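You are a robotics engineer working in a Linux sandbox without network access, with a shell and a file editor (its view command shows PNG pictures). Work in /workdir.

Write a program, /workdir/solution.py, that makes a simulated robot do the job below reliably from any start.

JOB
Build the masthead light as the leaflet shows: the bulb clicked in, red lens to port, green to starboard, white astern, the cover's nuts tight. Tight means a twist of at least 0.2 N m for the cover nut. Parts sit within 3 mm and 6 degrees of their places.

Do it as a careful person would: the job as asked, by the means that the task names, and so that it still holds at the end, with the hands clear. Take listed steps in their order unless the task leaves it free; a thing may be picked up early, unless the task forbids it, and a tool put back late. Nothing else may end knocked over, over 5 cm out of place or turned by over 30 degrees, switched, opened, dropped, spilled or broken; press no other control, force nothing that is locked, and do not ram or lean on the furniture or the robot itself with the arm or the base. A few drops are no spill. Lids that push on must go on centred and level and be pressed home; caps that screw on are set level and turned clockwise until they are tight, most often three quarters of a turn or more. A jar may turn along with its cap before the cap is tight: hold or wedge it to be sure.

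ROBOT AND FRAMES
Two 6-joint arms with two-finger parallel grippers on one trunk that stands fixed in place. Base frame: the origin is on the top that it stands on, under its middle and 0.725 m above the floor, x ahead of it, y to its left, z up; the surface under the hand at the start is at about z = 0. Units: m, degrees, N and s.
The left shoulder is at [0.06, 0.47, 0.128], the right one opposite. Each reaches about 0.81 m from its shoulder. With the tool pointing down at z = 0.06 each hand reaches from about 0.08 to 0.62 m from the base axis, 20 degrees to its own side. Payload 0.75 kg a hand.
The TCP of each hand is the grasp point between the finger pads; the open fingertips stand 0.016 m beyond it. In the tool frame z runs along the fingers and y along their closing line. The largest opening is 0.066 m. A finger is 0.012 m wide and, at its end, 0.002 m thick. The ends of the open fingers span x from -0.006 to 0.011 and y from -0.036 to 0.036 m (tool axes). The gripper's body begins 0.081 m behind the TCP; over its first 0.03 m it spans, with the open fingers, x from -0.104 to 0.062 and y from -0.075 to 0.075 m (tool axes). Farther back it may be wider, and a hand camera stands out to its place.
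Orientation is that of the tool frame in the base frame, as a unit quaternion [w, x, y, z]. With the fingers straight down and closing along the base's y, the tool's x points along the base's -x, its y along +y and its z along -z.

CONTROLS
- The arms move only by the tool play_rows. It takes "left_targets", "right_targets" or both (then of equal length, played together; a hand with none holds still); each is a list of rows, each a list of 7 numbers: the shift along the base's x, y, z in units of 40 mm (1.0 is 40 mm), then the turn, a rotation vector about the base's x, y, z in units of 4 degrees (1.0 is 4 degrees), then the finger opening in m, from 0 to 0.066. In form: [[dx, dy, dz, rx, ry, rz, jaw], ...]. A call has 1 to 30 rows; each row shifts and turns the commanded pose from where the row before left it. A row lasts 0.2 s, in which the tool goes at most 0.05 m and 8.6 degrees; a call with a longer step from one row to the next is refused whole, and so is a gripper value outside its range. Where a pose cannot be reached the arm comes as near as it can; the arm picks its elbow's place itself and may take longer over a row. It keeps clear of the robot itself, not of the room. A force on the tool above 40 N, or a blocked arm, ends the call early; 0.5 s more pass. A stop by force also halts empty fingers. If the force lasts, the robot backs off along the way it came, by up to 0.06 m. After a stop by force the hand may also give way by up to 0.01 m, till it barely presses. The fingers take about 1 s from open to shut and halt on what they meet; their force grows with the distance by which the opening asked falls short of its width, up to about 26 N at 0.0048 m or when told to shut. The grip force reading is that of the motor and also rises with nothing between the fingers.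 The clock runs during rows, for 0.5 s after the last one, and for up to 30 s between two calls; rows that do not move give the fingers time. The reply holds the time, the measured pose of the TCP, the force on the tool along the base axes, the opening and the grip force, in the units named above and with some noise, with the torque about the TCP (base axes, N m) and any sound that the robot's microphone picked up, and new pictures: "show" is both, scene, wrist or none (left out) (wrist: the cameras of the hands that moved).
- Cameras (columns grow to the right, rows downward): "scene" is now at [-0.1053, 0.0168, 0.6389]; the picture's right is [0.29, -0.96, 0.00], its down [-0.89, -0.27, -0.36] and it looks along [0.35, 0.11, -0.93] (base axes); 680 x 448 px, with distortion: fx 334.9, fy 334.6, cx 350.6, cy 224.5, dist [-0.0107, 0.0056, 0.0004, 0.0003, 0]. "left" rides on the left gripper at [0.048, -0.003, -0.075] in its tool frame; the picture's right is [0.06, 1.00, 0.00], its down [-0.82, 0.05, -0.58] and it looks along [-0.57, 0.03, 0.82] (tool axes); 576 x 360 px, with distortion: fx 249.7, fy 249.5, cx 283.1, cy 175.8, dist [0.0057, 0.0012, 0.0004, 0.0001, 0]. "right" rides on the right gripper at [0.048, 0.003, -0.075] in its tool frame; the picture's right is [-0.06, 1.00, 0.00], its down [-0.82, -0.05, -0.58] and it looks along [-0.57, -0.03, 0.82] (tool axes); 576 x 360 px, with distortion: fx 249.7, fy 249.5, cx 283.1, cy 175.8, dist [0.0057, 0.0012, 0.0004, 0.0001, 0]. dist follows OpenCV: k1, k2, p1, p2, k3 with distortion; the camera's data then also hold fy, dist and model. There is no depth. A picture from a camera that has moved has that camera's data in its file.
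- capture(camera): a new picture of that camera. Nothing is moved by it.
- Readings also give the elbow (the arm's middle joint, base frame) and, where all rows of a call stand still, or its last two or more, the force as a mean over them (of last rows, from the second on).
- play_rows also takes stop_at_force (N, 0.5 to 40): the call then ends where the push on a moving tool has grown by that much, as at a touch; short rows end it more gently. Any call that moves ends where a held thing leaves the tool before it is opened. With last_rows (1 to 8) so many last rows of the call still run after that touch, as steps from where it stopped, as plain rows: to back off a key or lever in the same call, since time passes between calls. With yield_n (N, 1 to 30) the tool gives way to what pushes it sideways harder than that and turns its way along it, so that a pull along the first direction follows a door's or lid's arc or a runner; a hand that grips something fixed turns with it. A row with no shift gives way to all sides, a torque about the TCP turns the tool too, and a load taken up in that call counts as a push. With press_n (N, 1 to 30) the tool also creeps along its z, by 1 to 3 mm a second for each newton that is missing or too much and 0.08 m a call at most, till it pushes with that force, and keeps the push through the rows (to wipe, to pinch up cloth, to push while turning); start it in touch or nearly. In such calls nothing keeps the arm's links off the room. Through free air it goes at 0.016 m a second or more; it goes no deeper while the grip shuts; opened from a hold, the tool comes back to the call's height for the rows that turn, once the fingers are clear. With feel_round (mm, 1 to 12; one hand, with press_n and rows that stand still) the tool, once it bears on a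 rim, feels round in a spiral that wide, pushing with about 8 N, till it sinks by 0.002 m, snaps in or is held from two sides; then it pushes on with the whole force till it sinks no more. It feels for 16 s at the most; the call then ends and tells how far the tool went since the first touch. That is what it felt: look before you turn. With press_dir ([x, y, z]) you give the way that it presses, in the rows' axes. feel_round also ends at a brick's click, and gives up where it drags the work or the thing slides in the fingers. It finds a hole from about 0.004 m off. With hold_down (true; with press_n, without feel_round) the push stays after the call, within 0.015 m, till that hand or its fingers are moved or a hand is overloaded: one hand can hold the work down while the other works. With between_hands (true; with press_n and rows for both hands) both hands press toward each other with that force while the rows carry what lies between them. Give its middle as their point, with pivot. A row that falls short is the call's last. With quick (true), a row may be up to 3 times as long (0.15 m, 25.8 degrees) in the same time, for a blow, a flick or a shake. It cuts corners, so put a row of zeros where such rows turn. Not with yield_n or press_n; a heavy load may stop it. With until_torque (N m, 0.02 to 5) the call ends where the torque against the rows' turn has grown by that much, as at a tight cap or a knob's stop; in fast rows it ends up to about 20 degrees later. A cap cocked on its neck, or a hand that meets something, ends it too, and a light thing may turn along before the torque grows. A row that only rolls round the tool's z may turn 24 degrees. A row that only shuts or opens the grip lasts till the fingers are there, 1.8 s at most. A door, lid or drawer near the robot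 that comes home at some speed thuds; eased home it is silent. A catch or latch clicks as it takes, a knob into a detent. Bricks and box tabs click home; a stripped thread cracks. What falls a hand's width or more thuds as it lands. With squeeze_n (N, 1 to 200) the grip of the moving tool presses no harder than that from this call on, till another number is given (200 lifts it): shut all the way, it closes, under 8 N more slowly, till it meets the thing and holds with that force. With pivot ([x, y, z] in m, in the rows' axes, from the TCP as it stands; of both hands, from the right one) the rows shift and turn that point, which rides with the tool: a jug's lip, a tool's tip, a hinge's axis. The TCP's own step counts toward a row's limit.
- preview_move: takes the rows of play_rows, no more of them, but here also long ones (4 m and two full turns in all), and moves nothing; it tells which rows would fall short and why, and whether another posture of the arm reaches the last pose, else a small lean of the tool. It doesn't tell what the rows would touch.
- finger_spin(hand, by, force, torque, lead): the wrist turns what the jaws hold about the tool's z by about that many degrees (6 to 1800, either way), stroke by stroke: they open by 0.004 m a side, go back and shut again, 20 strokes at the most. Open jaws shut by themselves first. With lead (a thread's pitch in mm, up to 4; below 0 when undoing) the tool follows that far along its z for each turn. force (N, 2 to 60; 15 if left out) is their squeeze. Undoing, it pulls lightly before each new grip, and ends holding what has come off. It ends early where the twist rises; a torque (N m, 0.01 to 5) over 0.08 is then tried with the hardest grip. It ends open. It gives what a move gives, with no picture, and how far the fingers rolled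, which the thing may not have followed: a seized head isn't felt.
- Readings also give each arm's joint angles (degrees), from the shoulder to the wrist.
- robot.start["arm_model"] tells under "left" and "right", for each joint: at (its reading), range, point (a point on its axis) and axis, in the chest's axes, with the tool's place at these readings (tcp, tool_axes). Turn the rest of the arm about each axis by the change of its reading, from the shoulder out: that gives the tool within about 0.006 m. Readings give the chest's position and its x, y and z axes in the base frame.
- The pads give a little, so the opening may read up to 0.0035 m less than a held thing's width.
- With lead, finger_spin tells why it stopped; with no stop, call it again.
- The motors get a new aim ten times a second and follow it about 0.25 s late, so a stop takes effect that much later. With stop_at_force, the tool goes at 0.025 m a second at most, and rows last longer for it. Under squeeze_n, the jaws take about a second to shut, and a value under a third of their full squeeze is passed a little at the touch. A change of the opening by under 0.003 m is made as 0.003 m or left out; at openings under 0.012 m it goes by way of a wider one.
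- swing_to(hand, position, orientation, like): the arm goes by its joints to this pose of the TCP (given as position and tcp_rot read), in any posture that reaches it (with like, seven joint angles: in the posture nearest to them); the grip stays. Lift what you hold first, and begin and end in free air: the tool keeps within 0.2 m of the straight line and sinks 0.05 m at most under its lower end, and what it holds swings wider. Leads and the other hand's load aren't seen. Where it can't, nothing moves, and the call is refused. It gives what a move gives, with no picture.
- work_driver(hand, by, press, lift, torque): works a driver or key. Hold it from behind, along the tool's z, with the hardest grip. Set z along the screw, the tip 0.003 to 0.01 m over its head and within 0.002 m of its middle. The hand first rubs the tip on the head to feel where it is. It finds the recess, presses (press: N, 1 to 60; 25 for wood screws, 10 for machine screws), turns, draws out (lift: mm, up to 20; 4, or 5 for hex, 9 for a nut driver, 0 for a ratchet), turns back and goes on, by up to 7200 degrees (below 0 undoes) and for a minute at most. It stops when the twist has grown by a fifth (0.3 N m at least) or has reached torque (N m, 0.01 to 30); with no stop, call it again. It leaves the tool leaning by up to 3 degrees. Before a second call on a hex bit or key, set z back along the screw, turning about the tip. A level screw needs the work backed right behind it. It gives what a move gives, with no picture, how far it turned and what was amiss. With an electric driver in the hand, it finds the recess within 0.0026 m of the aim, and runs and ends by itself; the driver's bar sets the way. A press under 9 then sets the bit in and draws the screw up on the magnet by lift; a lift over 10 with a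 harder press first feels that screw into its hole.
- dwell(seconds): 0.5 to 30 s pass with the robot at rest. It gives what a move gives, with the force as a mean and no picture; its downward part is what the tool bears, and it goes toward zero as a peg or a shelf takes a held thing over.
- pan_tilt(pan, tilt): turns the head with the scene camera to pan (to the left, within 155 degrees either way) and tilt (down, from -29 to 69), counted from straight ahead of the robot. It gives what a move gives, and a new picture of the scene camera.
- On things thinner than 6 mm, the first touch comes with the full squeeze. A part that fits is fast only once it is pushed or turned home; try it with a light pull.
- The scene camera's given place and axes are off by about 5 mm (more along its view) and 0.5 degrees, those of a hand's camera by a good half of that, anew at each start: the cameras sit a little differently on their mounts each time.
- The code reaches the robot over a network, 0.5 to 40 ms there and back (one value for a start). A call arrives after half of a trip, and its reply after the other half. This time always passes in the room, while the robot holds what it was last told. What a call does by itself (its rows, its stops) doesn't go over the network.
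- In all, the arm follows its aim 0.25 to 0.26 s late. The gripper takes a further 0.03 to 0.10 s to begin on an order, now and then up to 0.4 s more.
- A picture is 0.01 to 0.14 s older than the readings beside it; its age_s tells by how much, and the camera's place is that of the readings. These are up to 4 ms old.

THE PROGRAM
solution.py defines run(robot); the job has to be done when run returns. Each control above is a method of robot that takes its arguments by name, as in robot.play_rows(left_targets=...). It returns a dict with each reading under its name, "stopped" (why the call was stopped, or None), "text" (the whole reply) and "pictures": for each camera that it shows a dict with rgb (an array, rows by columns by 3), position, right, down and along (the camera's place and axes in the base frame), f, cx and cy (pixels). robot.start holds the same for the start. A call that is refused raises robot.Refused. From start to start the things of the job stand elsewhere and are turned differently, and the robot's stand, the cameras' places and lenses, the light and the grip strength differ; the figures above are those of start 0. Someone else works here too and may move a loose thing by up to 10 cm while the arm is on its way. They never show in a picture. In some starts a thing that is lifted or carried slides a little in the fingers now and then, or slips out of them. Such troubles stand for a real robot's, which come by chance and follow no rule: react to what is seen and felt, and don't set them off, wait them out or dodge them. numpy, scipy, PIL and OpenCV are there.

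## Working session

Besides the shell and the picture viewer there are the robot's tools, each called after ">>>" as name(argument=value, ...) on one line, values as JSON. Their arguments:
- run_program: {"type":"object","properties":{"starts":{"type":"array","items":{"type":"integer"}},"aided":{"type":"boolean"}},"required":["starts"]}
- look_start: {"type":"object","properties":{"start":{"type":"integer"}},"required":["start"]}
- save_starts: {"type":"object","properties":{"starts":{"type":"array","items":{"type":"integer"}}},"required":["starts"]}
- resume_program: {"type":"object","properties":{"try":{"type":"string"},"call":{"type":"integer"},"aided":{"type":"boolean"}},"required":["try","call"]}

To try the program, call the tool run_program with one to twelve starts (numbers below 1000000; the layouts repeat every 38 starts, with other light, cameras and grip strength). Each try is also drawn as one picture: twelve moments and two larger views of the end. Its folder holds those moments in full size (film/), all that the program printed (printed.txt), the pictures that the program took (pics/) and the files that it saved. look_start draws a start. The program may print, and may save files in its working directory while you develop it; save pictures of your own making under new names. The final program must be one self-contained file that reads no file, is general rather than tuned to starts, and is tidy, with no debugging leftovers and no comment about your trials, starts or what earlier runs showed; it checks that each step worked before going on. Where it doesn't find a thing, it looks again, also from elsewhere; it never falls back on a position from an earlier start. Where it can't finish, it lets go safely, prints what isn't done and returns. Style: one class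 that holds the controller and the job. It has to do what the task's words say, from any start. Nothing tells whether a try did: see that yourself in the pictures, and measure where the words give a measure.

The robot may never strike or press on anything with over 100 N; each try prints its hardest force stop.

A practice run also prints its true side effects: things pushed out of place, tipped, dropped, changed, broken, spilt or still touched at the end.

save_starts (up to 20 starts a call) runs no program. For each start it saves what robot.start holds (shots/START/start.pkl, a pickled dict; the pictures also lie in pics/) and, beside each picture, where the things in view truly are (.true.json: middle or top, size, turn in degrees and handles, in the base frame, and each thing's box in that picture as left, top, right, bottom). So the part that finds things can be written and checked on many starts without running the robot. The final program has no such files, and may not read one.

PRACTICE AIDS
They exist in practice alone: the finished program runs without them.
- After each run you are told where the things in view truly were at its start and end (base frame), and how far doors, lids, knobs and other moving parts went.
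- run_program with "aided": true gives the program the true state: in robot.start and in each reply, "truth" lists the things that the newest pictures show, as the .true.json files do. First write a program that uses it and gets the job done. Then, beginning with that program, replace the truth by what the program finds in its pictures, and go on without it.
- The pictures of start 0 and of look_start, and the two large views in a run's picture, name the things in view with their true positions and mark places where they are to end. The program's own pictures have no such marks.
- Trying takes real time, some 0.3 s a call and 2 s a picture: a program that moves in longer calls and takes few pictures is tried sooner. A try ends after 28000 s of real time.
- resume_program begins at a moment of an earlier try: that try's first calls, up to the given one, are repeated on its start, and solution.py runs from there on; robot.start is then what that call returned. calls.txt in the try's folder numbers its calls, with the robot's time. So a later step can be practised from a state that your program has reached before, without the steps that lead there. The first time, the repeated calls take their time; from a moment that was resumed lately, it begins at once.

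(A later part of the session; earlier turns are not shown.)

```bash
cd /workdir; cat src/f_job.py
```

```text
# ------------------------------------------------------------------- the job

CRUISE = 0.19  # height of the TCP at which any load passes over the light
LOOK = 0.09    # least height of the TCP for a first look at a part
OPEN = 0.066
TIGHT = 0.2    # N m
STROKE = 150 * DEG  # the wrist turns a nut from minus this to plus this
SEARCH = np.array(list(product(range(-12, 13), repeat=2))) * 0.3 * MM  # where a seat may truly be


class MastheadLight:
    """The controller of both arms and the job. A mishap raises RuntimeError."""

    def __init__(self, robot):
        self.robot = robot
        self.arms = [make_arm("left"), make_arm("right")]
        self.reply, self.last_sound = {}, ""
        self.note(robot.start)
        for arm in self.arms:
            arm.told_camera = inv(forward(arm, arm.joints)) @ self.told_pose(robot.start["pictures"][arm.side])
            arm.camera, arm.command = arm.told_camera, forward(arm, arm.joints)
        self.head = np.eye(4)
        self.light = self.offered = None
        self.loose, self.fitted, self.phantoms = [], [], []
        self.backdrop = self.fixtures = self.hidden = None

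    # Readings and pictures

    def note(self, reply):
        self.reply, self.last_sound = reply, reply.get("heard") or self.last_sound
        for arm in self.arms:
            w, x, y, z = reply[arm.side + "_tcp_rot"]
            arm.joints = backward(arm, pose(Rotation.from_quat([x, y, z, w]).as_rotvec(),
                                            reply[arm.side + "_position"]))
            arm.width = reply[arm.side + "_grip_width"]

    @staticmethod
    def tool(arm):
        return true_pose(arm, arm.joints)

    @staticmethod
    def told_pose(shot):
        axes = np.array([shot["right"], shot["down"], shot["along"]]).T
        return pose(Rotation.from_matrix(axes).as_rotvec(), shot["position"])

    def capture(self, arm=None):
        """A picture from an arm's camera, or else from the scene camera."""
        camera = arm.side if arm else "scene"
        shot = self.robot.capture(camera=camera)["pictures"][camera]
        picture = Record(arm=arm, image=shot["rgb"].astype(np.float32) + 12, distortion=shot["dist"],
                         focal=np.array([shot["f"], shot["fy"]]), centre=np.array([shot["cx"], shot["cy"]]) - 0.5)
        picture.call = D.calls  #DBG
        if arm:
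            picture.joints, picture.width = backward(arm, self.told_pose(shot) @ inv(arm.told_camera)), arm.width
            picture.pose = true_pose(arm, picture.joints) @ arm.camera
        else:
            picture.pose = self.told_pose(shot) @ self.head
        D.pictures[D.calls] = picture; forget()  #DBG
        return picture

    # Motion

    def take_command(self, arm, rise=0.0):
        """Gives the hand a known command, from which the following rows count."""
        command = aim(arm, joints_for(arm, within_reach(arm, shift(z=rise) @ self.tool(arm), FULL_REACH)))
        x, y, z, w = Rotation.from_matrix(command[:3, :3]).as_quat()
        with suppress(self.robot.Refused):
            self.note(self.robot.swing_to(hand=arm.side, position=command[:3, 3].tolist(), orientation=[w, x, y, z],
                                          like=self.reply[arm.side + "_joint angles"]))
            arm.command = command

    @staticmethod
    def rows(arm, commands):
        return {arm.side + "_targets": [[*(difference(after, before) / ROW_UNITS).tolist(), arm.jaw]
                                        for before, after in zip([arm.command] + commands, commands)]}

    def play(self, arm, commands, **options):
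        """Commands poses, one a row; tells whether all of them were played."""
        for first in range(0, len(commands), 30):
            chunk = commands[first:first + 30]
            self.note(self.robot.play_rows(**self.rows(arm, chunk), **options))
            arm.command = chunk[-1]
            if self.reply["stopped"]:
                arm.command = forward(arm, arm.joints)
                return False
        return True

    def move(self, arm, goal, step=0.035, push=0.0, **options):
        """Moves in a straight line, aiming past the joints' sag and friction.

        push is a downward force in N.
        """
        start, first = self.tool(arm), arm.joints
        last = joints_for(arm, goal)
        change = last - first
        turn = max(abs(change[5] - change[0]) + abs(change[3]), norm(difference(goal, start)[3:]))
        count = int(max(norm(goal[:3, 3] - start[:3, 3]) / step, turn / (6.5 * DEG))) + 1
        reach = max(REACH, stretch(arm, goal), stretch(arm, start)) + 1e-4
        commands, before = [arm.command], first
        for share in np.arange(1, count + 1) / count:
            tool = true_pose(arm, first + share * change)
            tool[:3, 3] = start[:3, 3] + share * (goal[:3, 3] - start[:3, 3])
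            joints = joints_for(arm, within_reach(arm, tool, reach))
            way, before = np.clip((joints - before) * count / (0.08 * DEG), -1, 1), joints
            jump = difference(aim(arm, joints, way, push), commands[-1])
            pieces = int(max(norm(jump[:3]) / 0.048, norm(jump[3:]) / (8.3 * DEG))) + 1
            for _ in range(pieces):
                place = commands[-1][:3, 3]
                commands.append(shift(*place) @ nudge(jump / pieces) @ shift(*-place) @ commands[-1])
        if not self.play(arm, commands[1:] + commands[-1:], **options):
            raise RuntimeError(self.reply["stopped"])

    def trim(self, arm, goal, push=0.0):
        """Makes one small step toward a goal; returns by how much the joints missed it."""
        joints = arm.joints + correction(arm, goal)[0]
        self.move(arm, true_pose(arm, joints), push=push)
        return arm.joints - joints

    def settle(self, arm, goal, slack=1.3, step=0.035):
        """Moves to a pose in free air, to within slack times the tolerance, learning the joints' sag."""
        goal = within_reach(arm, goal, FULL_REACH)
        self.move(arm, goal, step)
        error, sag = arm.joints - joints_for(arm, goal), arm.sag
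        misses = []  #DBG
        for attempt in range(9):
            place = self.tool(arm)[:3, 3]
            misses.append(round(float(norm(place - goal[:3, 3]) / MM), 1))  #DBG
            arm.sag = np.clip(arm.sag + error * max(0.7 - 0.15 * attempt, 0.25), SAG - SAG_RANGE, SAG + SAG_RANGE)
            change, miss = correction(arm, goal)
            if miss < slack or not change.any():
                break
            error = self.trim(arm, goal)
            if norm(place - goal[:3, 3]) > (0.006 if attempt else 0.012) and norm(place - self.tool(arm)[:3, 3]) < MM:
                say('blocked', misses, difference(goal, self.tool(arm)) / UNIT)  #DBG
                arm.sag = sag
                arm.barred.append(goal)
                raise RuntimeError(f"something is in the {arm.side} hand's way")
        else:
            arm.sag = sag
        say('settle', misses, difference(goal, self.tool(arm)) / UNIT, 'sag', arm.sag[:3] / DEG)  #DBG

    def can_reach(self, arm, tool):
        """Asks the robot whether it would let the hand go to a pose."""
        self.make_room(arm)
        poses = [forward(arm, joints) for joints in np.linspace(arm.joints, joints_for(arm, tool), 10)[1:]]
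        reply = self.robot.preview_move(**self.rows(arm, poses))
        if reply.get(arm.side + " hand would fall short"): say(reply['text'][:300])  #DBG
        return "row 9" not in reply["text"]

    def set_jaw(self, arm, jaw):
        """Takes any push off the hand, so that it stays where it is, and moves the fingers."""
        self.move(arm, self.tool(arm))
        arm.jaw = jaw
        self.play(arm, [arm.command] * 3)

    @staticmethod
    def above(arm, tool, height):
        return within_reach(arm, shift(z=max(height - tool[2, 3], 0)) @ tool)

    def rise(self, arm, height=CRUISE):
        tool = self.tool(arm)
        if tool[2, 3] < height - 0.025:
            self.move(arm, within_reach(arm, shift(z=0.025) @ tool, FULL_REACH), 0.01)
            self.move(arm, self.above(arm, tool, height))

    def travel(self, arm, goal, height=CRUISE):
        """Goes up, across and down to a pose; the hand turns well clear of the post."""
        self.rise(arm, height)
        arm.sag = SAG
        over = self.above(arm, goal, height)
        for end in (self.tool(arm), over):
            if norm(end[:2, 3]) < 0.16:
                self.move(arm, within_reach(arm, shift(0.16 - end[0, 3]) @ end))
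        self.move(arm, over)
        self.take_command(arm)
        if goal[2, 3] < height:
            self.move(arm, within_reach(arm, goal))

    def park(self, arm):
        home = pointing_down(arm, (0.3, arm.shoulder[1, 3], 0.28))
        if norm(difference(home, self.tool(arm))[:3]) > 0.03:
            self.travel(arm, home)

    def make_room(self, arm=None):
        """Parks the arms, except for a given one."""
        for other in self.arms:
            if other is not arm:
                self.park(other)

    # Finding things

    def find_light(self):
        for pan, head_tilt in ((5, 63), (25, 55), (-20, 55)):
            self.note(self.robot.pan_tilt(pan=pan, tilt=head_tilt))
            found = detect(make_plan(self.capture()), LIGHT, 0.4)
            if found:
                return found[0]
        raise RuntimeError("the light's base is not in sight")

    def calibrate(self, arm, place):
        """Calibrates an arm with pictures from over a place and from nearer by."""
        scene = self.capture()
        scene_doubt = doubts(0.5, 0.05) if any(other.calibrated for other in self.arms) else doubts(7, 0.7)
        nearer = arm.shoulder[:2, 3] + arc(0.32, bearing_of(arm, place))[0]
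        pictures = []
        self.set_jaw(arm, OPEN)
        for twist in (0, 12, -12):
            views = [(nearer, 0.15, roll, lean)
                     for roll, lean in ((100, -22), (100, 18), (0, 18), (0, -22), (-100, -22), (-100, 18))]
            views += [(place, 0.17, roll, 0) for roll in range(-150, 151, 60)]
            for spot, height, roll, lean in views:
                goal = pointing_down(arm, (*spot, height), (roll + twist) * DEG, lean * DEG)
                self.travel(arm, goal, height if pictures else CRUISE)
                pictures.append(self.capture(arm))
            if calibrate(arm, pictures, scene, scene_doubt, self.light):
                arm.calibrated = True
                return pictures, scene
        raise RuntimeError(f"the {arm.side} arm could not be calibrated")

    def prepare(self):
        """Finds the light, chooses the arm that builds and measures the light with it."""
        for arm in self.arms:
            self.take_command(arm)
            self.park(arm)
        self.light = self.find_light()
        self.arms.sort(key=lambda arm: norm(self.light.spot - arm.shoulder[:2, 3]))
        told = self.told_pose(self.reply["pictures"]["scene"])
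        pictures, scene = self.calibrate(self.arms[0], self.light.spot)
        self.head = inv(told) @ scene.pose
        self.light = sightings(make_plan(scene), LIGHT, self.light.spot, 0.03)[0]
        self.light.pose, support = measure(pictures[-6:], LIGHT, self.light.pose, self.light.pose, doubts(3, 0))
        say('light', support, P(self.light.pose))  #DBG
        if support < 0.4:
            raise RuntimeError("the light's base could not be measured")

    def candidates(self, plan, kind):
        """Sightings of a kind of part, except on the leaflet or the robot; looks in vain count against them."""
        found = [part for part in detect(plan, kind, 0.45)
                 if self.backdrop.flat[from_point(*part.spot).argmin()] < 0.03]
        for part, other in product(found, self.phantoms):
            part.score -= 0.12 * (other.kind is kind and norm(other.first_seen - part.spot) < 0.01)
        return [part for part in found if part.score > 0.45 + 0.25 * ramp(norm(part.spot - self.light.spot), 0.4, 0.5)]

    def take_stock(self, picture):
        """Updates the loose parts from a picture; those that it cannot show are kept."""
        plan = make_plan(picture)
        if not picture.arm:
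            self.backdrop = np.maximum(robot_heights(self.arms), leaflet_heights(plan, self.light))
        fixtures = self.backdrop

        def hide(parts):
            for part in parts:
                plan.seen &= distance_to(silhouette(picture, part)) > CELL

        hide([self.light] + self.fitted)
        for kind in (COVER, RED, GREEN, BULB, WHITE, NUT):
            wanted = sum(step[0] is kind for step in STEPS[len(self.fitted):])
            found = self.candidates(plan, kind) if wanted else []
            found += [old for old in self.loose if old.kind is kind and plan.seen[silhouette(picture, old)].mean() < 0.9
                      and all(norm(old.spot - part.spot) > 0.02 for part in found)]
            found = sorted(found, key=lambda part: -part.score)
            if wanted: say('stock', kind.name, [(round(float(f.score), 2), round(tilt(f.rest) / DEG), (f.spot / MM).round().tolist()) for f in found])  #DBG
            self.loose = [part for part in self.loose if part.kind is not kind] + found[:wanted]
            hide(found[:wanted])
            if kind is GREEN or kind is WHITE:
                plan.seen &= fixtures == 0
                fixtures = np.maximum(fixtures, pot_heights(plan) if kind is GREEN else block_heights(plan))
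                plan.seen &= distance_to(fixtures > 0) > 2 * CELL
        if not picture.arm:
            self.fixtures, self.hidden = fixtures, ~plan.seen

    def count(self, kind):
        return sum(part.kind is kind and part.score > 0.56 for part in self.loose)

    def look_for(self, kinds):
        """Looks for parts with the scene camera and, while one is missing, with the hands."""
        self.make_room()
        self.take_stock(self.capture())
        spots = [*self.light.spot + ((0.11, 0.03), (0, -0.11), (-0.11, 0), (0, 0.12)),
                 (0.24, 0.46), (0.46, 0.42), (0.12, 0.22), (0.45, -0.16), (0.28, -0.3), (0.12, -0.18)]
        for spot, roll in product(spots, (-80, 80)):
            if all(self.count(kind) >= sum(other is kind for other in kinds) for kind in kinds):
                break
            self.take_stock(self.capture(self.hover(spot, 0.23, roll * DEG)))

    def hover(self, spot, height, roll=0.0):
        """Points the nearer hand at a spot, as steeply as it can, for a look; returns its arm."""
        arm = min(self.arms, key=lambda arm: norm(spot - arm.shoulder[:2, 3]))
        self.call_up(arm)
        for lean in np.arange(0, 60, 2) * DEG:
            tool = pointing_down(arm, (*spot, 0), roll, lean) @ shift(z=-height / np.cos(lean))
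            if np.allclose(tool, within_reach(arm, tool)):
                break
        arm.jaw = OPEN
        self.travel(arm, tool)
        return arm

    def call_up(self, arm):
        """Gets the other arm out of the way and this one calibrated."""
        self.make_room(arm)
        if not arm.calibrated:
< truncated lines 304-366 >
...hift(z=0.012) @ part.pose @ grasp, 4, 0.005)
        self.settle(arm, part.pose @ grasp, 2, 0.004)
        self.set_jaw(arm, 0.0)
        part.held, part.grasp = inv(self.tool(arm)) @ part.pose, grasp
        say('grip', arm.width, difference(part.held, inv(grasp)) / UNIT)  #DBG
        arm.load = part
        self.loose = [other for other in self.loose if other is not part]
        self.check_grip(arm, part.kind)
        self.look_at_load(arm, [doubts((1.2, 0.8, 0), 0), SWING_IN_GRIP] if part.kind.round else None)

    def check_grip(self, arm, kind):
        if not -0.0025 < arm.width - kind.width < 0.004:  # leaning fingers bridge a lens's curve and read more
            arm.barred.append(self.tool(arm))
            raise RuntimeError(f"the {kind.name} is not in the fingers")

    def look_at_load(self, arm, slides=None):
        """Measures how the part sits in the fingers, where it may have slid; tells whether it could."""
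        part, picture = arm.load, self.capture(arm)
        tool = picture.pose @ inv(arm.camera)
        fits = [measure([picture], part.kind, tool @ part.held, tool @ shift(z=0.008), doubt)
                for doubt in slides or part.kind.slides]
        where, support = fits[-1] if fits[-1][1] > fits[0][1] + 0.2 else fits[0]
        say('load support %.2f %.2f' % (fits[0][1], fits[-1][1]), difference(inv(tool) @ where, part.held) / UNIT, P(where), truth(Record(kind=part.kind, pose=where)))  #DBG
        if support > 0.45:
            part.held = inv(tool) @ where
        return support > 0.45

    def check_load(self, arm):
        """Makes sure that the part still sits well enough in the fingers to be fitted."""
        part = arm.load
        self.check_grip(arm, part.kind)
        if not self.look_at_load(arm):
            raise RuntimeError(f"the {part.kind.name} cannot be made out in the fingers")
        slide = difference(part.held @ part.grasp, np.eye(4))
        if np.any(abs(slide) > doubts((3.5 if part.kind is NUT else 9, 4, 16), (7, 7, 12))):
            raise RuntimeError(f"the {part.kind.name} has slid in the fingers")

    def release(self, arm, opening):
        """Opens the hand and keeps the fingers evenly clear of the part."""
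        tool = self.tool(arm)
        self.set_jaw(arm, opening)
        arm.load = None
        self.take_command(arm)
        with suppress(RuntimeError):
            self.settle(arm, tool, 4)

    def lower(self, arm, tool, height):
        """Lowers the load from a height over a pose till it bears on something; returns the height left."""
        for level in np.arange(height - 0.003, -0.009, -0.003):
            self.trim(arm, within_reach(arm, shift(z=level) @ tool, FULL_REACH))
            say('  lower', difference(self.tool(arm), tool) / UNIT, 'want %.1f' % (level / MM), self.reply[arm.side + '_ft_force'], self.reply.get('heard', ''))  #DBG
            height = self.tool(arm)[2, 3] - tool[2, 3]
            if height - level > (0.003 if self.reply[arm.side + "_ft_force"][2] > 8.5 else 0.007):
                break
        say('  bears', difference(self.tool(arm), tool)[:3] / MM, 'want %.1f' % (level / MM), self.reply[arm.side + '_ft_force'], truth(Record(kind=arm.load.kind, pose=tool)))  #DBG
        return height

    def put_down(self, arm, where):
        part = arm.load
        self.travel(arm, self.above(arm, where @ inv(part.held), LOOK))
        height = 0.008 if self.look_at_load(arm) else 0.03
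        tool = where @ inv(part.held)
        self.settle(arm, shift(z=height) @ tool, 3, 0.015)
        self.lower(arm, tool, height)
        self.release(arm, part.kind.opening)
        self.loose.append(resting(part.kind, where, part.score))
        self.offered, self.phantoms = None, []

    def clear_hand(self, arm):
        """Lifts a hand clear and sets aside whatever it still holds."""
        part = arm.load
        if part and (arm.width < 0.0015 or norm(difference(self.tool(arm) @ part.held, part.pose)[:3]) < 0.005):
            self.release(arm, part.kind.opening)
        self.rise(arm)
        if arm.load:
            obstacles, spots = self.surroundings(part)
            stops = np.array([part.pose] + [shift(*spot) @ about_z(yaw) @ part.rest
                                            for spot in spots for yaw in around(12)])
            self.put_down(arm, stops[grasp_costs(arm, part.kind, stops @ inv(part.held), obstacles).argmin()])

    # Fitting

    def takes_thread(self, arm):
        """Gives the held nut its first stroke; tells, by a light pull, whether it has taken hold."""
        if self.roll(arm, STROKE, until_torque=0.12):
            tool = self.tool(arm)
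            for lift in np.arange(0, 0.02, 0.002):
                self.move(arm, within_reach(arm, shift(z=lift) @ tool, FULL_REACH))
                say('  pull', lift, (self.tool(arm)[2, 3] - tool[2, 3]) / MM, self.reply[arm.side + '_ft_force'])  #DBG
                if self.reply[arm.side + "_ft_force"][2] < -12:
                    return True
                if self.tool(arm)[2, 3] > tool[2, 3] + 0.004:
                    break
        self.roll(arm, -STROKE)
        return False

    def insert(self, arm, seat):
        """Brings the load down into its seat; where it is stopped, it tries the next likeliest place."""
        part = arm.load
        over = seat @ shift(part.kind.berth, 0, 0.123 - seat[2, 3])
        self.travel(arm, self.above(arm, over @ inv(part.held), CRUISE))
        self.check_load(arm)
        self.settle(arm, over @ inv(part.held), 3, 0.015)
        chances = np.exp(-norm(SEARCH, axis=1) / (1.3 * MM))
        for _ in range(20):
            self.check_load(arm)
            tool = shift(*SEARCH[chances.argmax()]) @ seat @ inv(part.held)
            self.settle(arm, shift(z=part.kind.entry) @ tool, step=0.006)
            say('  entry', SEARCH[chances.argmax()] / MM, truth(Record(kind=part.kind, pose=seat)))  #DBG
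            entered = self.lower(arm, tool, part.kind.entry) < part.kind.inside
            if entered and (part.kind is not NUT or self.takes_thread(arm)):
                return
            touched = difference(self.tool(arm) @ part.held, seat)[:2]
            chances *= 1 - 0.75 * np.exp(-(norm(SEARCH - touched, axis=1) / MM) ** 2)
            self.move(arm, within_reach(arm, shift(z=0.004) @ self.tool(arm), FULL_REACH))
        raise RuntimeError(f"the {part.kind.name} does not go in")

    def press_home(self, arm):
        """Presses the load down harder and harder till it has clicked."""
        for force in range(8, 30, 3):
            self.move(arm, shift(z=-MM) @ self.tool(arm), push=force)
            say('  press', force, P(self.tool(arm) @ arm.load.held), self.reply[arm.side + '_ft_force'], self.reply.get('heard', ''))  #DBG
            if self.last_sound.endswith("snap"):
                return
        raise RuntimeError(f"the {arm.load.kind.name} does not click in")

    def roll(self, arm, angle, rate=23 * DEG, **options):
        """Turns the wrist to an angle, clockwise seen from above."""
        turn = angle - arm.signs[5] * arm.joints[5]
        shares = np.linspace(0, 1, int(abs(turn) / rate) + 2)[1:]
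        return self.play(arm, [arm.command @ about_z(share * turn) for share in np.r_[shares, 1]], **options)

    def regrip_nut(self, arm, place, roll):
        """Takes a fresh, centred grip on a nut on its stud, with the wrist at an angle."""
        self.set_jaw(arm, 0.034)
        arm.load = None
        self.take_command(arm)
        self.roll(arm, roll)
        self.settle(arm, pointing_down(arm, place + 0.0225 * UP, roll), 1.7)
        self.set_jaw(arm, 0.0)
        self.check_grip(arm, NUT)

    def run_down(self, arm, place):
        """Turns a started nut down its stud in long strokes till it bears on the cover."""
        for stroke in range(10):
            self.regrip_nut(arm, place + max(0.005 - stroke * STROKE / np.pi * MM, 0) * UP, -STROKE)
            if not self.roll(arm, STROKE, until_torque=0.08) and stroke > 3:
                say('  down after', stroke, arm.joints[5] / DEG)  #DBG
                return
        raise RuntimeError("the nut turns without taking hold")

    def tighten(self, seat):
        """Twists a nut, each time with a fresh grip, till it has twice withstood the torque."""
        arm, place, held = self.arms[0], (self.light.pose @ seat)[:3, 3], 0
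        arm.jaw = NUT.opening
        self.travel(arm, pointing_down(arm, place + 0.05 * UP))
        self.settle(arm, pointing_down(arm, place + 0.045 * UP), 3)
        for margin in [0.08] * 9 + [0.04] * 6:
            self.regrip_nut(arm, place, -15 * DEG)
            held += not self.roll(arm, 20 * DEG, 3 * DEG, until_torque=TIGHT + margin)
            say('  twist', held, '%.0f' % (arm.joints[5] / DEG), (self.tool(arm)[:3, 3] - place) / MM, self.reply[arm.side + '_grip_force'], (self.reply['stopped'] or '')[28:60])  #DBG
            if held == 2:
                break
        self.release(arm, NUT.opening)
        self.capture(arm); say('tight', held, truth(Record(kind=NUT, pose=shift(*place))))  #DBG
        return held > 0

    def fit_part(self, arm, seat):
        """Fits the part that a hand holds and lets go of it."""
        part, kind = arm.load, arm.load.kind
        if kind.round:
            aligned = pointing_down(arm, seat[:3, 3], -STROKE if kind is NUT else 0) @ part.held
            seat = shift(*seat[:3, 3]) @ about_z(np.arctan2(aligned[1, 0], aligned[0, 0]))
        self.offered, part.seat, part.home = part, seat, False
        if kind is not NUT or np.any(abs(difference(part.pose, seat)) > doubts((3, 3, 8), (5, 5, 180))):
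            self.insert(arm, seat)
        if kind is NUT:
            self.run_down(arm, seat[:3, 3])
        elif kind is BULB:
            self.press_home(arm)
        else:
            self.check_load(arm)
        part.home = True
        self.release(arm, kind.width + 0.018)

    def find_at_seat(self, arm, part):
        """Looks for a part that was last held on the way to its seat; returns its pose if it is there."""
        kind, seat = part.kind, part.seat
        arm.jaw = 0.05
        self.travel(arm, self.above(arm, seat @ part.grasp, 0.16), 0.16)
        pictures = [self.capture(arm)]
        where, support = measure(pictures, kind, seat, seat, doubts((2, 2, 0), 0))
        say('seated support %.2f' % support, difference(where, seat) / UNIT, truth(Record(kind=kind, pose=where)))  #DBG
        if part.home and support > 0.5 and norm(difference(where, seat)[:3]) < 0.0035:
            return seat
        for roll in (-90, 0, 90):
            self.travel(arm, pointing_down(arm, (*seat[:2, 3], 0.17), roll * DEG), 0.17)
            pictures.append(self.capture(arm))
        seated = measure(pictures, kind, seat, seat, doubts((1, 1, 0), 0))[1]
        where, support = measure(pictures, kind, shift(z=0.006) @ seat, seat, doubts(3, 4))
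        say('second look %.2f %.2f' % (seated, support), difference(where, seat) / UNIT)  #DBG
        if max(seated, support) < (0.3 if part.home else 0.45):
            return None
        raised = support > seated + 0.1 and where[2, 3] > seat[2, 3] + (0.006 if part.home and kind.round else 0.003)
        return where if raised else seat

    def check_seat(self, arm, part):
        """Tells whether a part sits fast in its seat; one that is there but loose or askew is fitted anew."""
        part.pose = self.find_at_seat(arm, part)
        self.offered = None
        if part.home and part.pose is part.seat:
            self.fitted.append(part)
            return True
        if part.pose is not None:
            arm.jaw = part.kind.width + 0.018
            self.travel(arm, shift(z=0.03) @ part.pose @ part.grasp)
            self.settle(arm, shift(z=0.027) @ part.pose @ part.grasp, 3)
            self.grip(arm, part, part.grasp)
            self.fit_part(arm, part.seat)
        return False

    def hemmed_in(self):
        """The loose parts that will be hard to grip once the light is built."""
        built = [Record(kind=kind, pose=self.light.pose @ seat) for kind, seat in STEPS]
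        now, then = (widened(with_parts(self.fixtures, [self.light] + parts)) for parts in (self.fitted, built))

        def cost(part, obstacles):
            return min(grasp_costs(arm, part.kind, part.pose @ part.kind.grasps, obstacles).min() for arm in self.arms)

        return [part for part in self.loose if part.score > 0.56 and cost(part, then) > cost(part, now) + 2.5]

    def try_step(self, kind, seat):
        """Makes one trip with one part, or checks the part that was fitted; tells whether the step is done."""
        if self.offered:
            return self.check_seat(self.arms[0], self.offered)
        seat = self.light.pose @ seat
        self.look_for([kind] if self.fitted else [kind for kind, _ in STEPS])
        for part in self.hemmed_in():
            if part.kind is not kind:
                own_seat = next(place for other, place in STEPS if other is part.kind)
                leg = self.pick([part], self.light.pose @ own_seat, direct=False)
                break
        else:
            parts = [part for part in self.loose if part.kind is kind]
            if not parts:
                self.phantoms.clear()
                raise RuntimeError(f"no {kind.name} is in sight")
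            leg = self.pick(parts, seat)
        if leg.stop is None:
            self.fit_part(leg.arm, seat)
        else:
            self.put_down(leg.arm, leg.stop)
        return False

    def persist(self, what, attempt, *arguments):
        """Repeats an attempt, with free hands each time, till it succeeds."""
        setbacks = Counter()
        for _ in range(24):
            try:
                for arm in self.arms:
                    self.clear_hand(arm)
                if attempt(*arguments):
                    return
            except RuntimeError as mishap:
                print(f"Trying to {what}: {mishap}.")
                mishaps(mishap)  #DBG
                setbacks[str(mishap)] += 1
                if max(setbacks.values()) == 6:
                    break
        raise RuntimeError(f"could not {what}")

    def run(self):
        to_do = [(f"fit the {kind.name}", self.try_step, kind, seat) for kind, seat in STEPS]
        # Twice round the nuts, since tightening one can ease the others.
        to_do += 2 * [("tighten a nut", self.tighten, seat) for kind, seat in STEPS if kind is NUT]
        try:
            self.prepare()
            while to_do:
                self.persist(*to_do[0])
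                to_do.pop(0)
            print("The masthead light is built.")
        except (RuntimeError, self.robot.Refused) as reason:
            print(f"Stopped: {reason}. Not done:", ", ".join(task[0] for task in to_do))
        for arm in self.arms:
            with suppress(RuntimeError):
                self.clear_hand(arm)
            with suppress(RuntimeError):
                self.park(arm)


def run(robot):
    MastheadLight(robot).run()
```

```bash
cd /workdir; sed -n 300,370p src/f_job.py; cat src/b_parts.py
```

```text
    def call_up(self, arm):
        """Gets the other arm out of the way and this one calibrated."""
        self.make_room(arm)
        if not arm.calibrated:
            self.calibrate(arm, (0.28, 0.15 * arm.shoulder[1, 3]))

    def inspect(self, arm, part):
        """Measures a part on the table from close by; tells whether it is as expected."""
        seen, support = recognise(self.capture(arm), part)
        say('inspect', part.kind.name, 'score %.2f support %.2f' % (seen.score, support), P(seen.pose), truth(seen))  #DBG
        if support < max(0.65 - 0.5 * seen.score, 0.3):
            self.loose = [other for other in self.loose if other is not part]
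            self.phantoms.append(part)
            arm.barred.append(self.tool(arm))
            raise RuntimeError(f"the {part.kind.name} is not where it was seen")
        moved = difference(seen.pose, part.pose)
        vars(part).update(vars(seen), first_seen=part.first_seen)
        return norm(moved[:3]) < 0.008 and norm(moved[3:]) < 15 * DEG

    # Carrying

    def surroundings(self, part):
        """The obstacles for a hand that carries a part, and free spots to set it on."""
        others = [other for other in self.loose if other is not part]
        heights = with_parts(self.fixtures, [self.light] + self.fitted + others)
        room = distance_to((heights > 0) | (self.hidden & (from_point(*part.spot) > 2 * part.kind.radius)))
        free = (room > part.kind.radius + 0.012) & (GRID[..., 0] > 0.08)
        crowding = 3 * np.maximum(part.kind.radius + 0.035 - room, 0)
        side = np.sign(self.arms[0].shoulder[1, 3])
        return widened(heights), [GRID[free][np.argmin((from_point(x, side * y) + crowding)[free]), :2]
                                  for x, y in ((0.14, 0.02), (0.16, -0.06), (0.18, 0.2), (0.36, 0.32)) if free.any()]

    def plan(self, part, seat, direct):
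        surroundings = self.surroundings(part)
        for _ in range(40):
            leg = plan_leg(self.arms, part, seat, direct, *surroundings)
            if np.isinf(leg.cost) or self.can_reach(leg.arm, part.pose @ leg.grasp):
                break
            leg.arm.barred.append(part.pose @ leg.grasp)
        return leg

    def pick(self, parts, seat, direct=True):
        """Takes up the handiest of some parts for the next leg of its way; returns that leg."""
        leg = min((self.plan(part, seat, direct) for part in parts), key=lambda leg: leg.cost - 12 * leg.part.score)
        part = leg.part
        if leg.cost > 3 * STEP_COST:
            self.inspect(self.hover(part.spot, CRUISE), part)
            leg = self.plan(part, seat, direct)
        for last in (False, False, False, True):  # where looks keep disagreeing, the newest one holds
            say('leg', part.kind.name, leg.arm.side, 'cost %.2f' % leg.cost, 'grasp', P(part.pose @ leg.grasp), 'stop', P(leg.stop))  #DBG
            if np.isinf(leg.cost):
                self.phantoms.append(part)
                break
            arm = leg.arm
            self.call_up(arm)
            arm.jaw = part.kind.opening
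            self.travel(arm, self.above(arm, part.pose @ leg.grasp, LOOK))
            if last or self.inspect(arm, part):
                self.settle(arm, shift(z=0.027) @ part.pose @ leg.grasp, 3)
                if last or self.inspect(arm, part):
                    self.grip(arm, part, leg.grasp)
                    return leg
            leg = self.plan(part, seat, direct)
        raise RuntimeError(f"the {part.kind.name} cannot be gripped where it is")

    def grip(self, arm, part, grasp):
        self.settle(arm, shift(z=0.012) @ part.pose @ grasp, 4, 0.005)
        self.settle(arm, part.pose @ grasp, 2, 0.004)
        self.set_jaw(arm, 0.0)
        part.held, part.grasp = inv(self.tool(arm)) @ part.pose, grasp
        say('grip', arm.width, difference(part.held, inv(grasp)) / UNIT)  #DBG

# --------------------------------------------------------------------- parts
# Each kind of part has its origin under its middle, z up as it is fitted.
#   solids   convex pieces of its body
#   cues     colours in which solids stand out from what is around them
#   rims     level edges and, with walls, upright ones, which are fitted to close pictures
#   tint     mixes of red, green and blue in which those edges show
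#   axis     x of the upright axis round which a lens curves
#   ridge    points along the top of a lens, the outermost just beyond its ends
#   fallen   what differs in these when it doesn't stand upright
#   rests    poses in which it can lie on the table, upright first
#   grasps   poses of the tool on it; with the final ones it can be fitted
#   width    what the fingers read on it; opening: how wide they come and go
#   slides   ways in which it may move in the fingers, the likelier first
#   berth    how far outward of its seat it comes down past the posts
#   entry    height over its seat from which it must go straight down
#   inside   height over its seat under which it has surely found the way in

PAD_X = 0.0022
SAG_IN_GRIP = doubts((0, 0, 4), 0)
SWING_IN_GRIP = doubts((3, 0.8, 4), (0.7, 8, 1))


def grasps(yaws, leans, tips, place=np.eye(4), pad=0.0):
    """Tool poses with the pads over a place and the fingertips at a height in mm."""
    return [place @ about_z(yaw) @ shift(z=(tips + 7 * abs(np.cos(lean)) + 6 * abs(np.sin(lean))) * MM)
            @ about_y(np.pi - lean) @ shift(-pad, 0, -0.009)
            for yaw in yaws for lean in np.array(leans) * DEG]


def part_kind(axis=0.0, berth=0.0, tint=np.eye(3), slides=(SAG_IN_GRIP, SWING_IN_GRIP), fallen=(), **fields):
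    kind = Record(axis=axis, berth=berth, tint=tint, slides=slides, **fields)
    kind.fallen = Record(**{**vars(kind), **dict(fallen)})
    kind.grasps = np.array(kind.grasps)
    kind.final = (kind.grasps[:, 2, 2] < -0.999) & (norm(kind.grasps[:, :2, 3], axis=1) < 0.005)
    return kind


def lens(colour, half_angle, tint):
    angles = np.linspace(-half_angle, half_angle, 13) * DEG
    outer, inner = (arc(radius, angles) - (RING, 0) for radius in (RING + 1.6, RING - 1.6))
    wall, brim = ([prism([outer[i], outer[i + 2], inner[i + 2], inner[i]], low, 49.5) for i in range(0, 12, 2)]
                  for low in (0, 42))
    whole = prism(np.r_[outer, inner[::-1]], 0, 49.5)
    ridge = rim(arc(RING, np.linspace(-1, 1, round(half_angle / 1.5) + 2) * (half_angle + 1.5) * DEG) - (RING, 0), 49.5)
    places = [shift(-RING * MM) @ about_z(angle * DEG) @ shift(RING * MM) for angle in (0, -28, 28)]
    return part_kind(
        name=colour + " lens", radius=0.04, round=False, width=0.0035, opening=0.028, entry=0.012, inside=0.0052,
        berth=0.005, axis=-RING * MM, ridge=ridge, rests=[np.eye(4)],
        tint=[tint], solids=wall, rims=whole, walls=[whole] * 2,
        slides=[doubts((1.5, 1.1, 0.2), (0.9, 3, 1.4))],  # seen edge-on, its height in the fingers doesn't show
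        cues=[("grey", wall), ("white", brim)] if colour == "white" else [(colour, wall)],
        grasps=sum((grasps(around(2) + 90 * DEG, range(-40, 41, 10), 28, place, PAD_X) for place in places), []))


RING = 42.5
POSTS = arc(RING, np.array([0, -112.5, 112.5]) * DEG)
PLATE = prism(rectangle(-85, 85, -85, 85), 0, 5)
DISH = prism(circle(57), 37.5, 58)
LIGHT = Record(
    name="light", radius=0.085, round=False, axis=0.0, tint=np.eye(3), rests=[np.eye(4)],
    solids=[PLATE, DISH] + [prism(circle(4, post), 58, 116) for post in POSTS],
    rims=[rim(rectangle(-84.5, 84.5, -84.5, 84.5), 4.8), rim(circle(12.3), 62)], walls=[],
    cues=[("dark", [DISH]), ("plain", [PLATE]), ("red", [prism(rectangle(-18, 42, 63, 81), 5, 5)]),
          ("green", [prism(rectangle(-18, 42, -81, -63), 5, 5)])])

BULB_BODY = prism(circle(10.7), 17, 43)
BULB_FOOT = prism(circle(7.5), 0, 17)
BULB = part_kind(
    name="bulb", radius=0.016, round=True, width=0.0195, opening=0.038, entry=0.015, inside=0.008,
    solids=[BULB_BODY, BULB_FOOT], rims=[BULB_BODY[0], rim(circle(9.6), 44)], walls=[BULB_BODY],
    rests=[np.eye(4), shift(-0.028, 0, 0.0103) @ about_y(90 * DEG)],
    cues=[("white", [BULB_BODY]), ("plain", [BULB_BODY, BULB_FOOT]), ("yellow", [BULB_BODY])],
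    fallen=dict(rims=[BULB_FOOT[0], BULB_BODY[0], rim(circle(9.6), 44)], walls=[BULB_BODY, BULB_FOOT]),
    grasps=grasps(around(18), range(-90, 91, 15), 24))

COVER_DISC = prism(circle(56.6), 0, 6)
ARROW = prism([(15, -8.5), (32, 0), (15, 8.5)], 6.1, 6.1)
COVER = part_kind(
    name="cover", radius=0.057, round=False, width=0.023, opening=0.046, entry=0.0185, inside=0.004,
    solids=[COVER_DISC, prism(circle(12), 6, 19)], rests=[np.eye(4)],
    rims=[*COVER_DISC, ARROW[1]] + [rim(circle(3.9, post), 6) for post in POSTS], walls=[],
    cues=[("plain", [COVER_DISC]), ("dark", [COVER_DISC]), ("bright", [ARROW])],
    slides=[doubts((1, 0.5, 2), 0.3), SWING_IN_GRIP], grasps=grasps(around(18), range(-40, 41, 10), 8.5))
COVER.final &= COVER.grasps[:, 0, 0] > 0.7  # the hand camera must see the arrow

NUT_HEAD = prism(circle(12), 12.4, 22.5)
NUT_NECK = prism(circle(6.7), 0.4, 12.4)
NUT_FLIP = shift(z=0.023) @ about_y(np.pi)
NUT = part_kind(
    name="nut", radius=0.014, round=True, width=0.0235, opening=0.038, entry=0.0125, inside=0.0085,
    solids=[NUT_HEAD, NUT_NECK], walls=[NUT_HEAD, NUT_NECK],
    rims=[*prism(circle(11.7), 12.4, 23.5), NUT_NECK[0], *prism(circle(3.4), 0, 23)],
    rests=[np.eye(4), shift(-0.0145, 0, 0.012) @ about_y(90 * DEG), shift(-0.013, 0, 0.006) @ about_y(66 * DEG),
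           NUT_FLIP],
    cues=[("plain", [prism(circle(12), 20, 23)]), ("dark", [prism(circle(3.4), 23, 23)])],
    fallen=dict(cues=[("plain", [NUT_HEAD, NUT_NECK]), ("shiny", [prism(circle(13), 0, 25)])]),
    grasps=(grasps(around(18), range(-50, 51, 10), 7) + grasps(around(18), (-110, -90, -70, 70, 90, 110), 11)
            + grasps(around(18), (-45, -20, 0, 20, 45), 2.8, NUT_FLIP)))

RED = lens("red", 49.3, (0.5, -0.5, 0))
GREEN = lens("green", 49.3, (-0.5, 0.65, -0.15))
WHITE = lens("white", 60.7, (0.6, 0.2, 0))

# The leaflet's steps: each part with its seat on the light, whose x points to the bow.
STEPS = ([(BULB, shift(z=0.05))]
         + [(kind, about_z(bearing * DEG) @ shift(RING * MM, 0, 0.05))
            for kind, bearing in ((RED, 56.25), (GREEN, -56.25), (WHITE, 180))]
         + [(COVER, shift(z=0.101))]
         + [(NUT, shift(*post * MM, 0.107)) for post in POSTS])
```

```bash
cd /workdir; cat src/d_arm.py; cat t_plan.py | head -60; cat runs/045_start173*/printed.txt
```

```text
# ----------------------------------------------------------------------- arm

UPPER_ARM = np.array([0.0595, 0.0, 0.3])
FOREARM = 0.3
HAND = 0.1997
REACH = 0.598  # of the wrist from the shoulder, the elbow still a little bent
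FULL_REACH = 0.604
JOINT_LOW = np.array([-170, -100, 5, -80, 12, -165]) * DEG
JOINT_HIGH = np.array([170, 67, 170, 80, 120, 165]) * DEG
SAG = np.array([0, 0, 0.4, 0, 0.1, 0]) * DEG
SAG_RANGE = np.array([0.35, 0.9, 0.9, 0.35, 0.6, 0.4]) * DEG
PLAY = np.array([0.12, 0.1, 0.25, 0.12, 0.2, 0.15]) * DEG
ROW_UNITS = doubts(40, 4)
TOLERANCE = doubts((0.3, 0.3, 1.2), (0.5, 0.5, 0.4))


def make_arm(side):
    sign = -1 if side == "left" else 1
    return Record(side=side, signs=np.array([sign, 1, 1, sign, 1, sign]),
                  shoulder=shift(0.06, -sign * 0.47, 0.128), offsets=np.zeros(6), foot=np.eye(4),
                  sag=SAG, calibrated=False, jaw=0.066, load=None, barred=[])


def forward(arm, joints):
    """Tool pose as the robot reckons it from its joint angles."""
    q = joints * arm.signs
    return (arm.shoulder @ about_z(q[0]) @ about_y(q[1]) @ pose((0, q[2], 0), UPPER_ARM)
            @ pose(q[3] * UP, FOREARM * UP) @ about_y(q[4]) @ pose(q[5] * UP, HAND * UP))


def backward(arm, tools):
    """Inverse of forward for one or many poses; out of reach, the arm is stretched."""
    x, y, z = (tools[..., :3, 3] - HAND * tools[..., :3, 2] - arm.shoulder[:3, 3]).T
    upper, crank = norm(UPPER_ARM), np.arctan2(UPPER_ARM[0], UPPER_ARM[2])
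    bend = np.arccos(np.clip((x * x + y * y + z * z - upper ** 2 - FOREARM ** 2) / (2 * upper * FOREARM), -1, 1))
    waist = np.arctan2(y, x)
    lift = np.arctan2(np.hypot(x, y), z) - np.arctan2(FOREARM * np.sin(bend), upper + FOREARM * np.cos(bend))
    rest = Rotation.from_euler("ZY", np.stack([waist, lift + bend], -1)).inv().as_matrix() @ tools[..., :3, :3]
    return arm.signs * np.stack([waist, lift - crank, bend + crank, np.arctan2(rest[..., 1, 2], rest[..., 0, 2]),
                                 tilt(rest), np.arctan2(rest[..., 2, 1], -rest[..., 2, 0])], -1)


def true_pose(arm, joints):
    return arm.foot @ forward(arm, joints + arm.offsets)


def joints_for(arm, tool):
    return backward(arm, inv(arm.foot) @ tool) - arm.offsets


def stretch(arm, tools):
    """Distance from the shoulder to the wrist."""
    return norm(tools[..., :3, 3] - HAND * tools[..., :3, 2] - (arm.foot @ arm.shoulder)[:3, 3], axis=-1)


def bearing_of(arm, place):
    return np.arctan2(place[1] - arm.shoulder[1, 3], place[0] - arm.shoulder[0, 3])


def pointing_down(arm, place, roll=0.0, lean=0.0):
    """Tool pose at a place, pointing outward by lean and rolled about its own axis."""
    return shift(*place) @ about_z(bearing_of(arm, place)) @ about_y(np.pi - lean) @ about_z(roll)


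def within_reach(arm, tool, reach=REACH):
    """The tool's pose, pointed outward as far as it takes to get there."""
    lean = Rotation.from_rotvec(0.5 * DEG * -about_z(bearing_of(arm, tool[:3, 3]))[:3, 1]).as_matrix()
    tool = tool.copy()
    for _ in range(140):
        if stretch(arm, tool) < reach and joints_for(arm, tool)[4] < JOINT_HIGH[4]:
            break
        tool[:3, :3] = lean @ tool[:3, :3]
    return tool


def aim(arm, joints, way=np.zeros(6), push=0.0):
    """The pose to command so that joints moving a given way come to rest at these angles.

    push is a downward force in N.
    """
    lever = norm(forward(arm, joints)[:2, 3] - arm.shoulder[:2, 3])
    aimed = joints - arm.sag + way * PLAY
    aimed[1] += lever * ((1.2 * way[1] - 2.0) * DEG + push / 265)
    aimed[2] += (lever - apply(about_y(joints[1]), UPPER_ARM)[0]) * push / 227
    return forward(arm, aimed)


def correction(arm, goal):
    """A step toward a goal close by. Joints move in jerks, so it uses as few as will do."""
    tip = arm.load.held if arm.load else shift(z=0.01)
    now = true_pose(arm, arm.joints) @ tip
    miss = difference(goal @ tip, now) / TOLERANCE
    slopes = np.array([difference(true_pose(arm, arm.joints + step) @ tip, now) / TOLERANCE
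                       for step in 1e-4 * np.eye(6)]).T / 1e-4
    jerk = np.sum(slopes ** 2, 0)
    options = []
    for used in np.array(list(product((0, 1), repeat=6))):
        active = slopes * used
        step = np.linalg.solve(active.T @ active + np.diag(0.003 * jerk), active.T @ miss)
        effort = jerk @ (used * (0.07 * DEG) ** 2 + 0.003 * step ** 2)
        options.append((np.sum((miss - slopes @ step) ** 2) + effort, step))
    return min(options, key=lambda option: option[0])[1], abs(miss).max()


# --------------------------------------------------------------- calibration

# Errors of the joints, of the camera's mount and of the arm's foot.
ARM_DOUBT = np.r_[np.array([1, 1, 1, 2, 4, 4]) * DEG, doubts(0.3, 0.3), doubts((15, 15, 4), (0.4, 0.4, 0))]
FINGER_EDGES = np.array([[(8.8, 3.4, 14), (15.8, 17.55, -20)], [(-1.87, 0.2, 14), (-19.5, 5.1, -35)],
                         [(7, 0.05, 15.95), (-2, 0.05, 15.95)]]) * MM


def camera_on_hand(arm, pictures):
    """The camera's pose on the tool, from the fingers' outline in its pictures."""
    average = Record(**vars(pictures[0]))
    average.image = np.mean([picture.image for picture in pictures], 0)
    average.pose, average.arm = np.eye(4), None
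    finger = FINGER_EDGES + (0, average.width / 2, 0)
    edges = edge_points(np.r_[finger, finger * (1, -1, 1)])
    fits = [fit([average], lambda eye: edges, np.eye(3), inv(arm.told_camera), np.eye(4), np.diag(doubts(3, 0.3)), 10,
                np.r_[start, 0, 0, 0]) for start in product(range(-2, 3), range(-2, 3), (-3, 0, 3))]
    return inv(max(fits, key=lambda result: result[1])[0])


def table_texture(picture, light):
    """The mottling of the bare table in a picture's plan; zero elsewhere."""
    plan = make_plan(picture)
    bare = distance_to(~plan.seen | plan.covered | silhouette(picture, light)) > 0.006
    near, wide = (blur(plan.maps["warm"] * bare, sigma) / (blur(bare, sigma) + 1e-6) for sigma in (0.8, 4))
    return np.clip(near - wide, -0.04, 0.04) * bare


def pair_up(first, second, half, reach):
    """Places of the same patches of table in two textures; sizes in cells."""
    size = 2 * half + 1
    shared = cv2.blur(((first != 0) & (second != 0)).astype(np.float32), (size, size)) > 0.75
    pairs = []
    for y, x in (np.argwhere(shared[::half, ::half]) * half).tolist():
        score = cv2.matchTemplate(cv2.getRectSubPix(second, (size + 2 * reach,) * 2, (x, y)),
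                                  cv2.getRectSubPix(first, (size, size), (x, y)), cv2.TM_CCORR_NORMED)
        _, best, _, (i, j) = cv2.minMaxLoc(score)
        if best > 0.6 and 0 < min(i, j) and max(i, j) < 2 * reach:
            before, after = np.array([[score[j, i + side], score[j + side, i]] for side in (-1, 1)])
            peak = (i, j) + 0.5 * (before - after) / (before + after - 2 * best - 1e-9)
            pairs.append([GRID[y, x], GRID[y, x] + np.r_[peak - reach, 0] * CELL])
    return np.reshape(pairs, (-1, 2, 3))


def adjust(arm, views, pairs, scene_pose, scene_doubt):
    """Fits an arm's errors and the views' poses so that paired places coincide.

    The last view is the scene's. Returns how many pairs agree in each view.
    """
    index = np.repeat(list(pairs), [len(places) for places in pairs.values()], axis=0)
    start = np.array([view.pose for view in views])[index]
    rays = np.einsum("npji,npj->npi", start[..., :3, :3], np.vstack(list(pairs.values())) - start[..., :3, 3])

    def poses(errors):
        arm.offsets = errors[:6]
        arm.foot = arm.shoulder @ nudge(errors[12:18]) @ inv(arm.shoulder)
        camera = nudge(errors[6:12]) @ arm.camera
        cameras = [true_pose(arm, view.joints) @ camera for view in views[:-1]] + [scene_pose]
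        return np.array([view @ nudge(own) for view, own in zip(cameras, errors[18:].reshape(-1, 6))])

    def gaps(errors):
        cameras = poses(errors)[index]
        sight = np.einsum("npij,npj->npi", cameras[..., :3, :3], rays)
        places = cameras[..., :2, 3] - sight[..., :2] * cameras[..., 2:3, 3] / sight[..., 2:]
        return (places[:, 0] - places[:, 1]) / (0.002 * norm(cameras[..., 2:3, 3], axis=1))

    doubt = np.r_[ARM_DOUBT, np.tile(doubts(0.15, 0.03), len(views) - 1), scene_doubt]
    scaled, unit = np.zeros(len(doubt)), np.eye(len(doubt))
    for tolerance in (30, 10, 3, 1.5, 1.5):
        gap = gaps(scaled * doubt)
        weight = 1 / np.sqrt(1 + (norm(gap, axis=1, keepdims=True) / tolerance) ** 2)
        slopes = np.array([((gaps((scaled + 1e-3 * step) * doubt) - gap) * weight).ravel() / 1e-3 for step in unit])
        scaled -= np.linalg.solve(slopes @ slopes.T + unit, slopes @ (gap * weight).ravel() + scaled)
    errors = scaled * doubt
    agree = norm(gaps(errors), axis=1) < 2
    for view, fitted in zip(views, poses(errors)):
        view.pose = fitted
    arm.camera = nudge(errors[6:12]) @ arm.camera
    arm.dbg = (errors, np.sqrt(np.diag(inv(slopes @ slopes.T + unit))) * doubt, np.median(norm(gap, axis=1)))  #DBG
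    return np.bincount(index[agree].ravel(), minlength=len(views))


def calibrate(arm, pictures, scene, scene_doubt, light):
    """Finds an arm's errors from pictures of the table; tells whether it could."""
    views, scene_pose = pictures + [scene], scene.pose
    camera = camera_on_hand(arm, pictures)
    for half, reach in ((16, 28), (10, 3)):
        arm.camera = camera
        textures = [table_texture(view, light) for view in views]
        pairs = {(i, j): pair_up(textures[i], textures[j], half, reach)
                 for i, j in combinations(range(len(views)), 2)}
        counts = adjust(arm, views, pairs, scene_pose, scene_doubt)
        say("cal", arm.side, counts, "median %.2f" % arm.dbg[2], "\n   ", arm.dbg[0][:18] / np.r_[[DEG] * 6, UNIT, UNIT], "\n   ", arm.dbg[1][:18] / np.r_[[DEG] * 6, UNIT, UNIT])  #DBG
    return np.median(counts) > 40 and counts[-1] > 20
Trying to fit the cover: stopped in row 4 (right hand): the held thing left the tool; the commanded pose is now the measured one.
Trying to fit the cover: stopped in row 6 (left hand): the held thing left the tool; the commanded pose is now the measured one.
Trying to fit the nut: stopped in row 6 (left hand): the held thing left the tool; the commanded pose is now the measured one.
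Trying to fit the nut: the nut cannot be gripped where it is.
Trying to fit the nut: the nut cannot be gripped where it is.
Trying to fit the nut: the nut cannot be gripped where it is.
Trying to fit the nut: the nut cannot be gripped where it is.
Trying to fit the nut: the nut cannot be gripped where it is.
Trying to fit the nut: the nut cannot be gripped where it is.
Stopped: could not fit the nut. Not done: fit the nut, tighten a nut, tighten a nut, tighten a nut, tighten a nut, tighten a nut, tighten a nutcat: t_plan.py: No such file or directory
```

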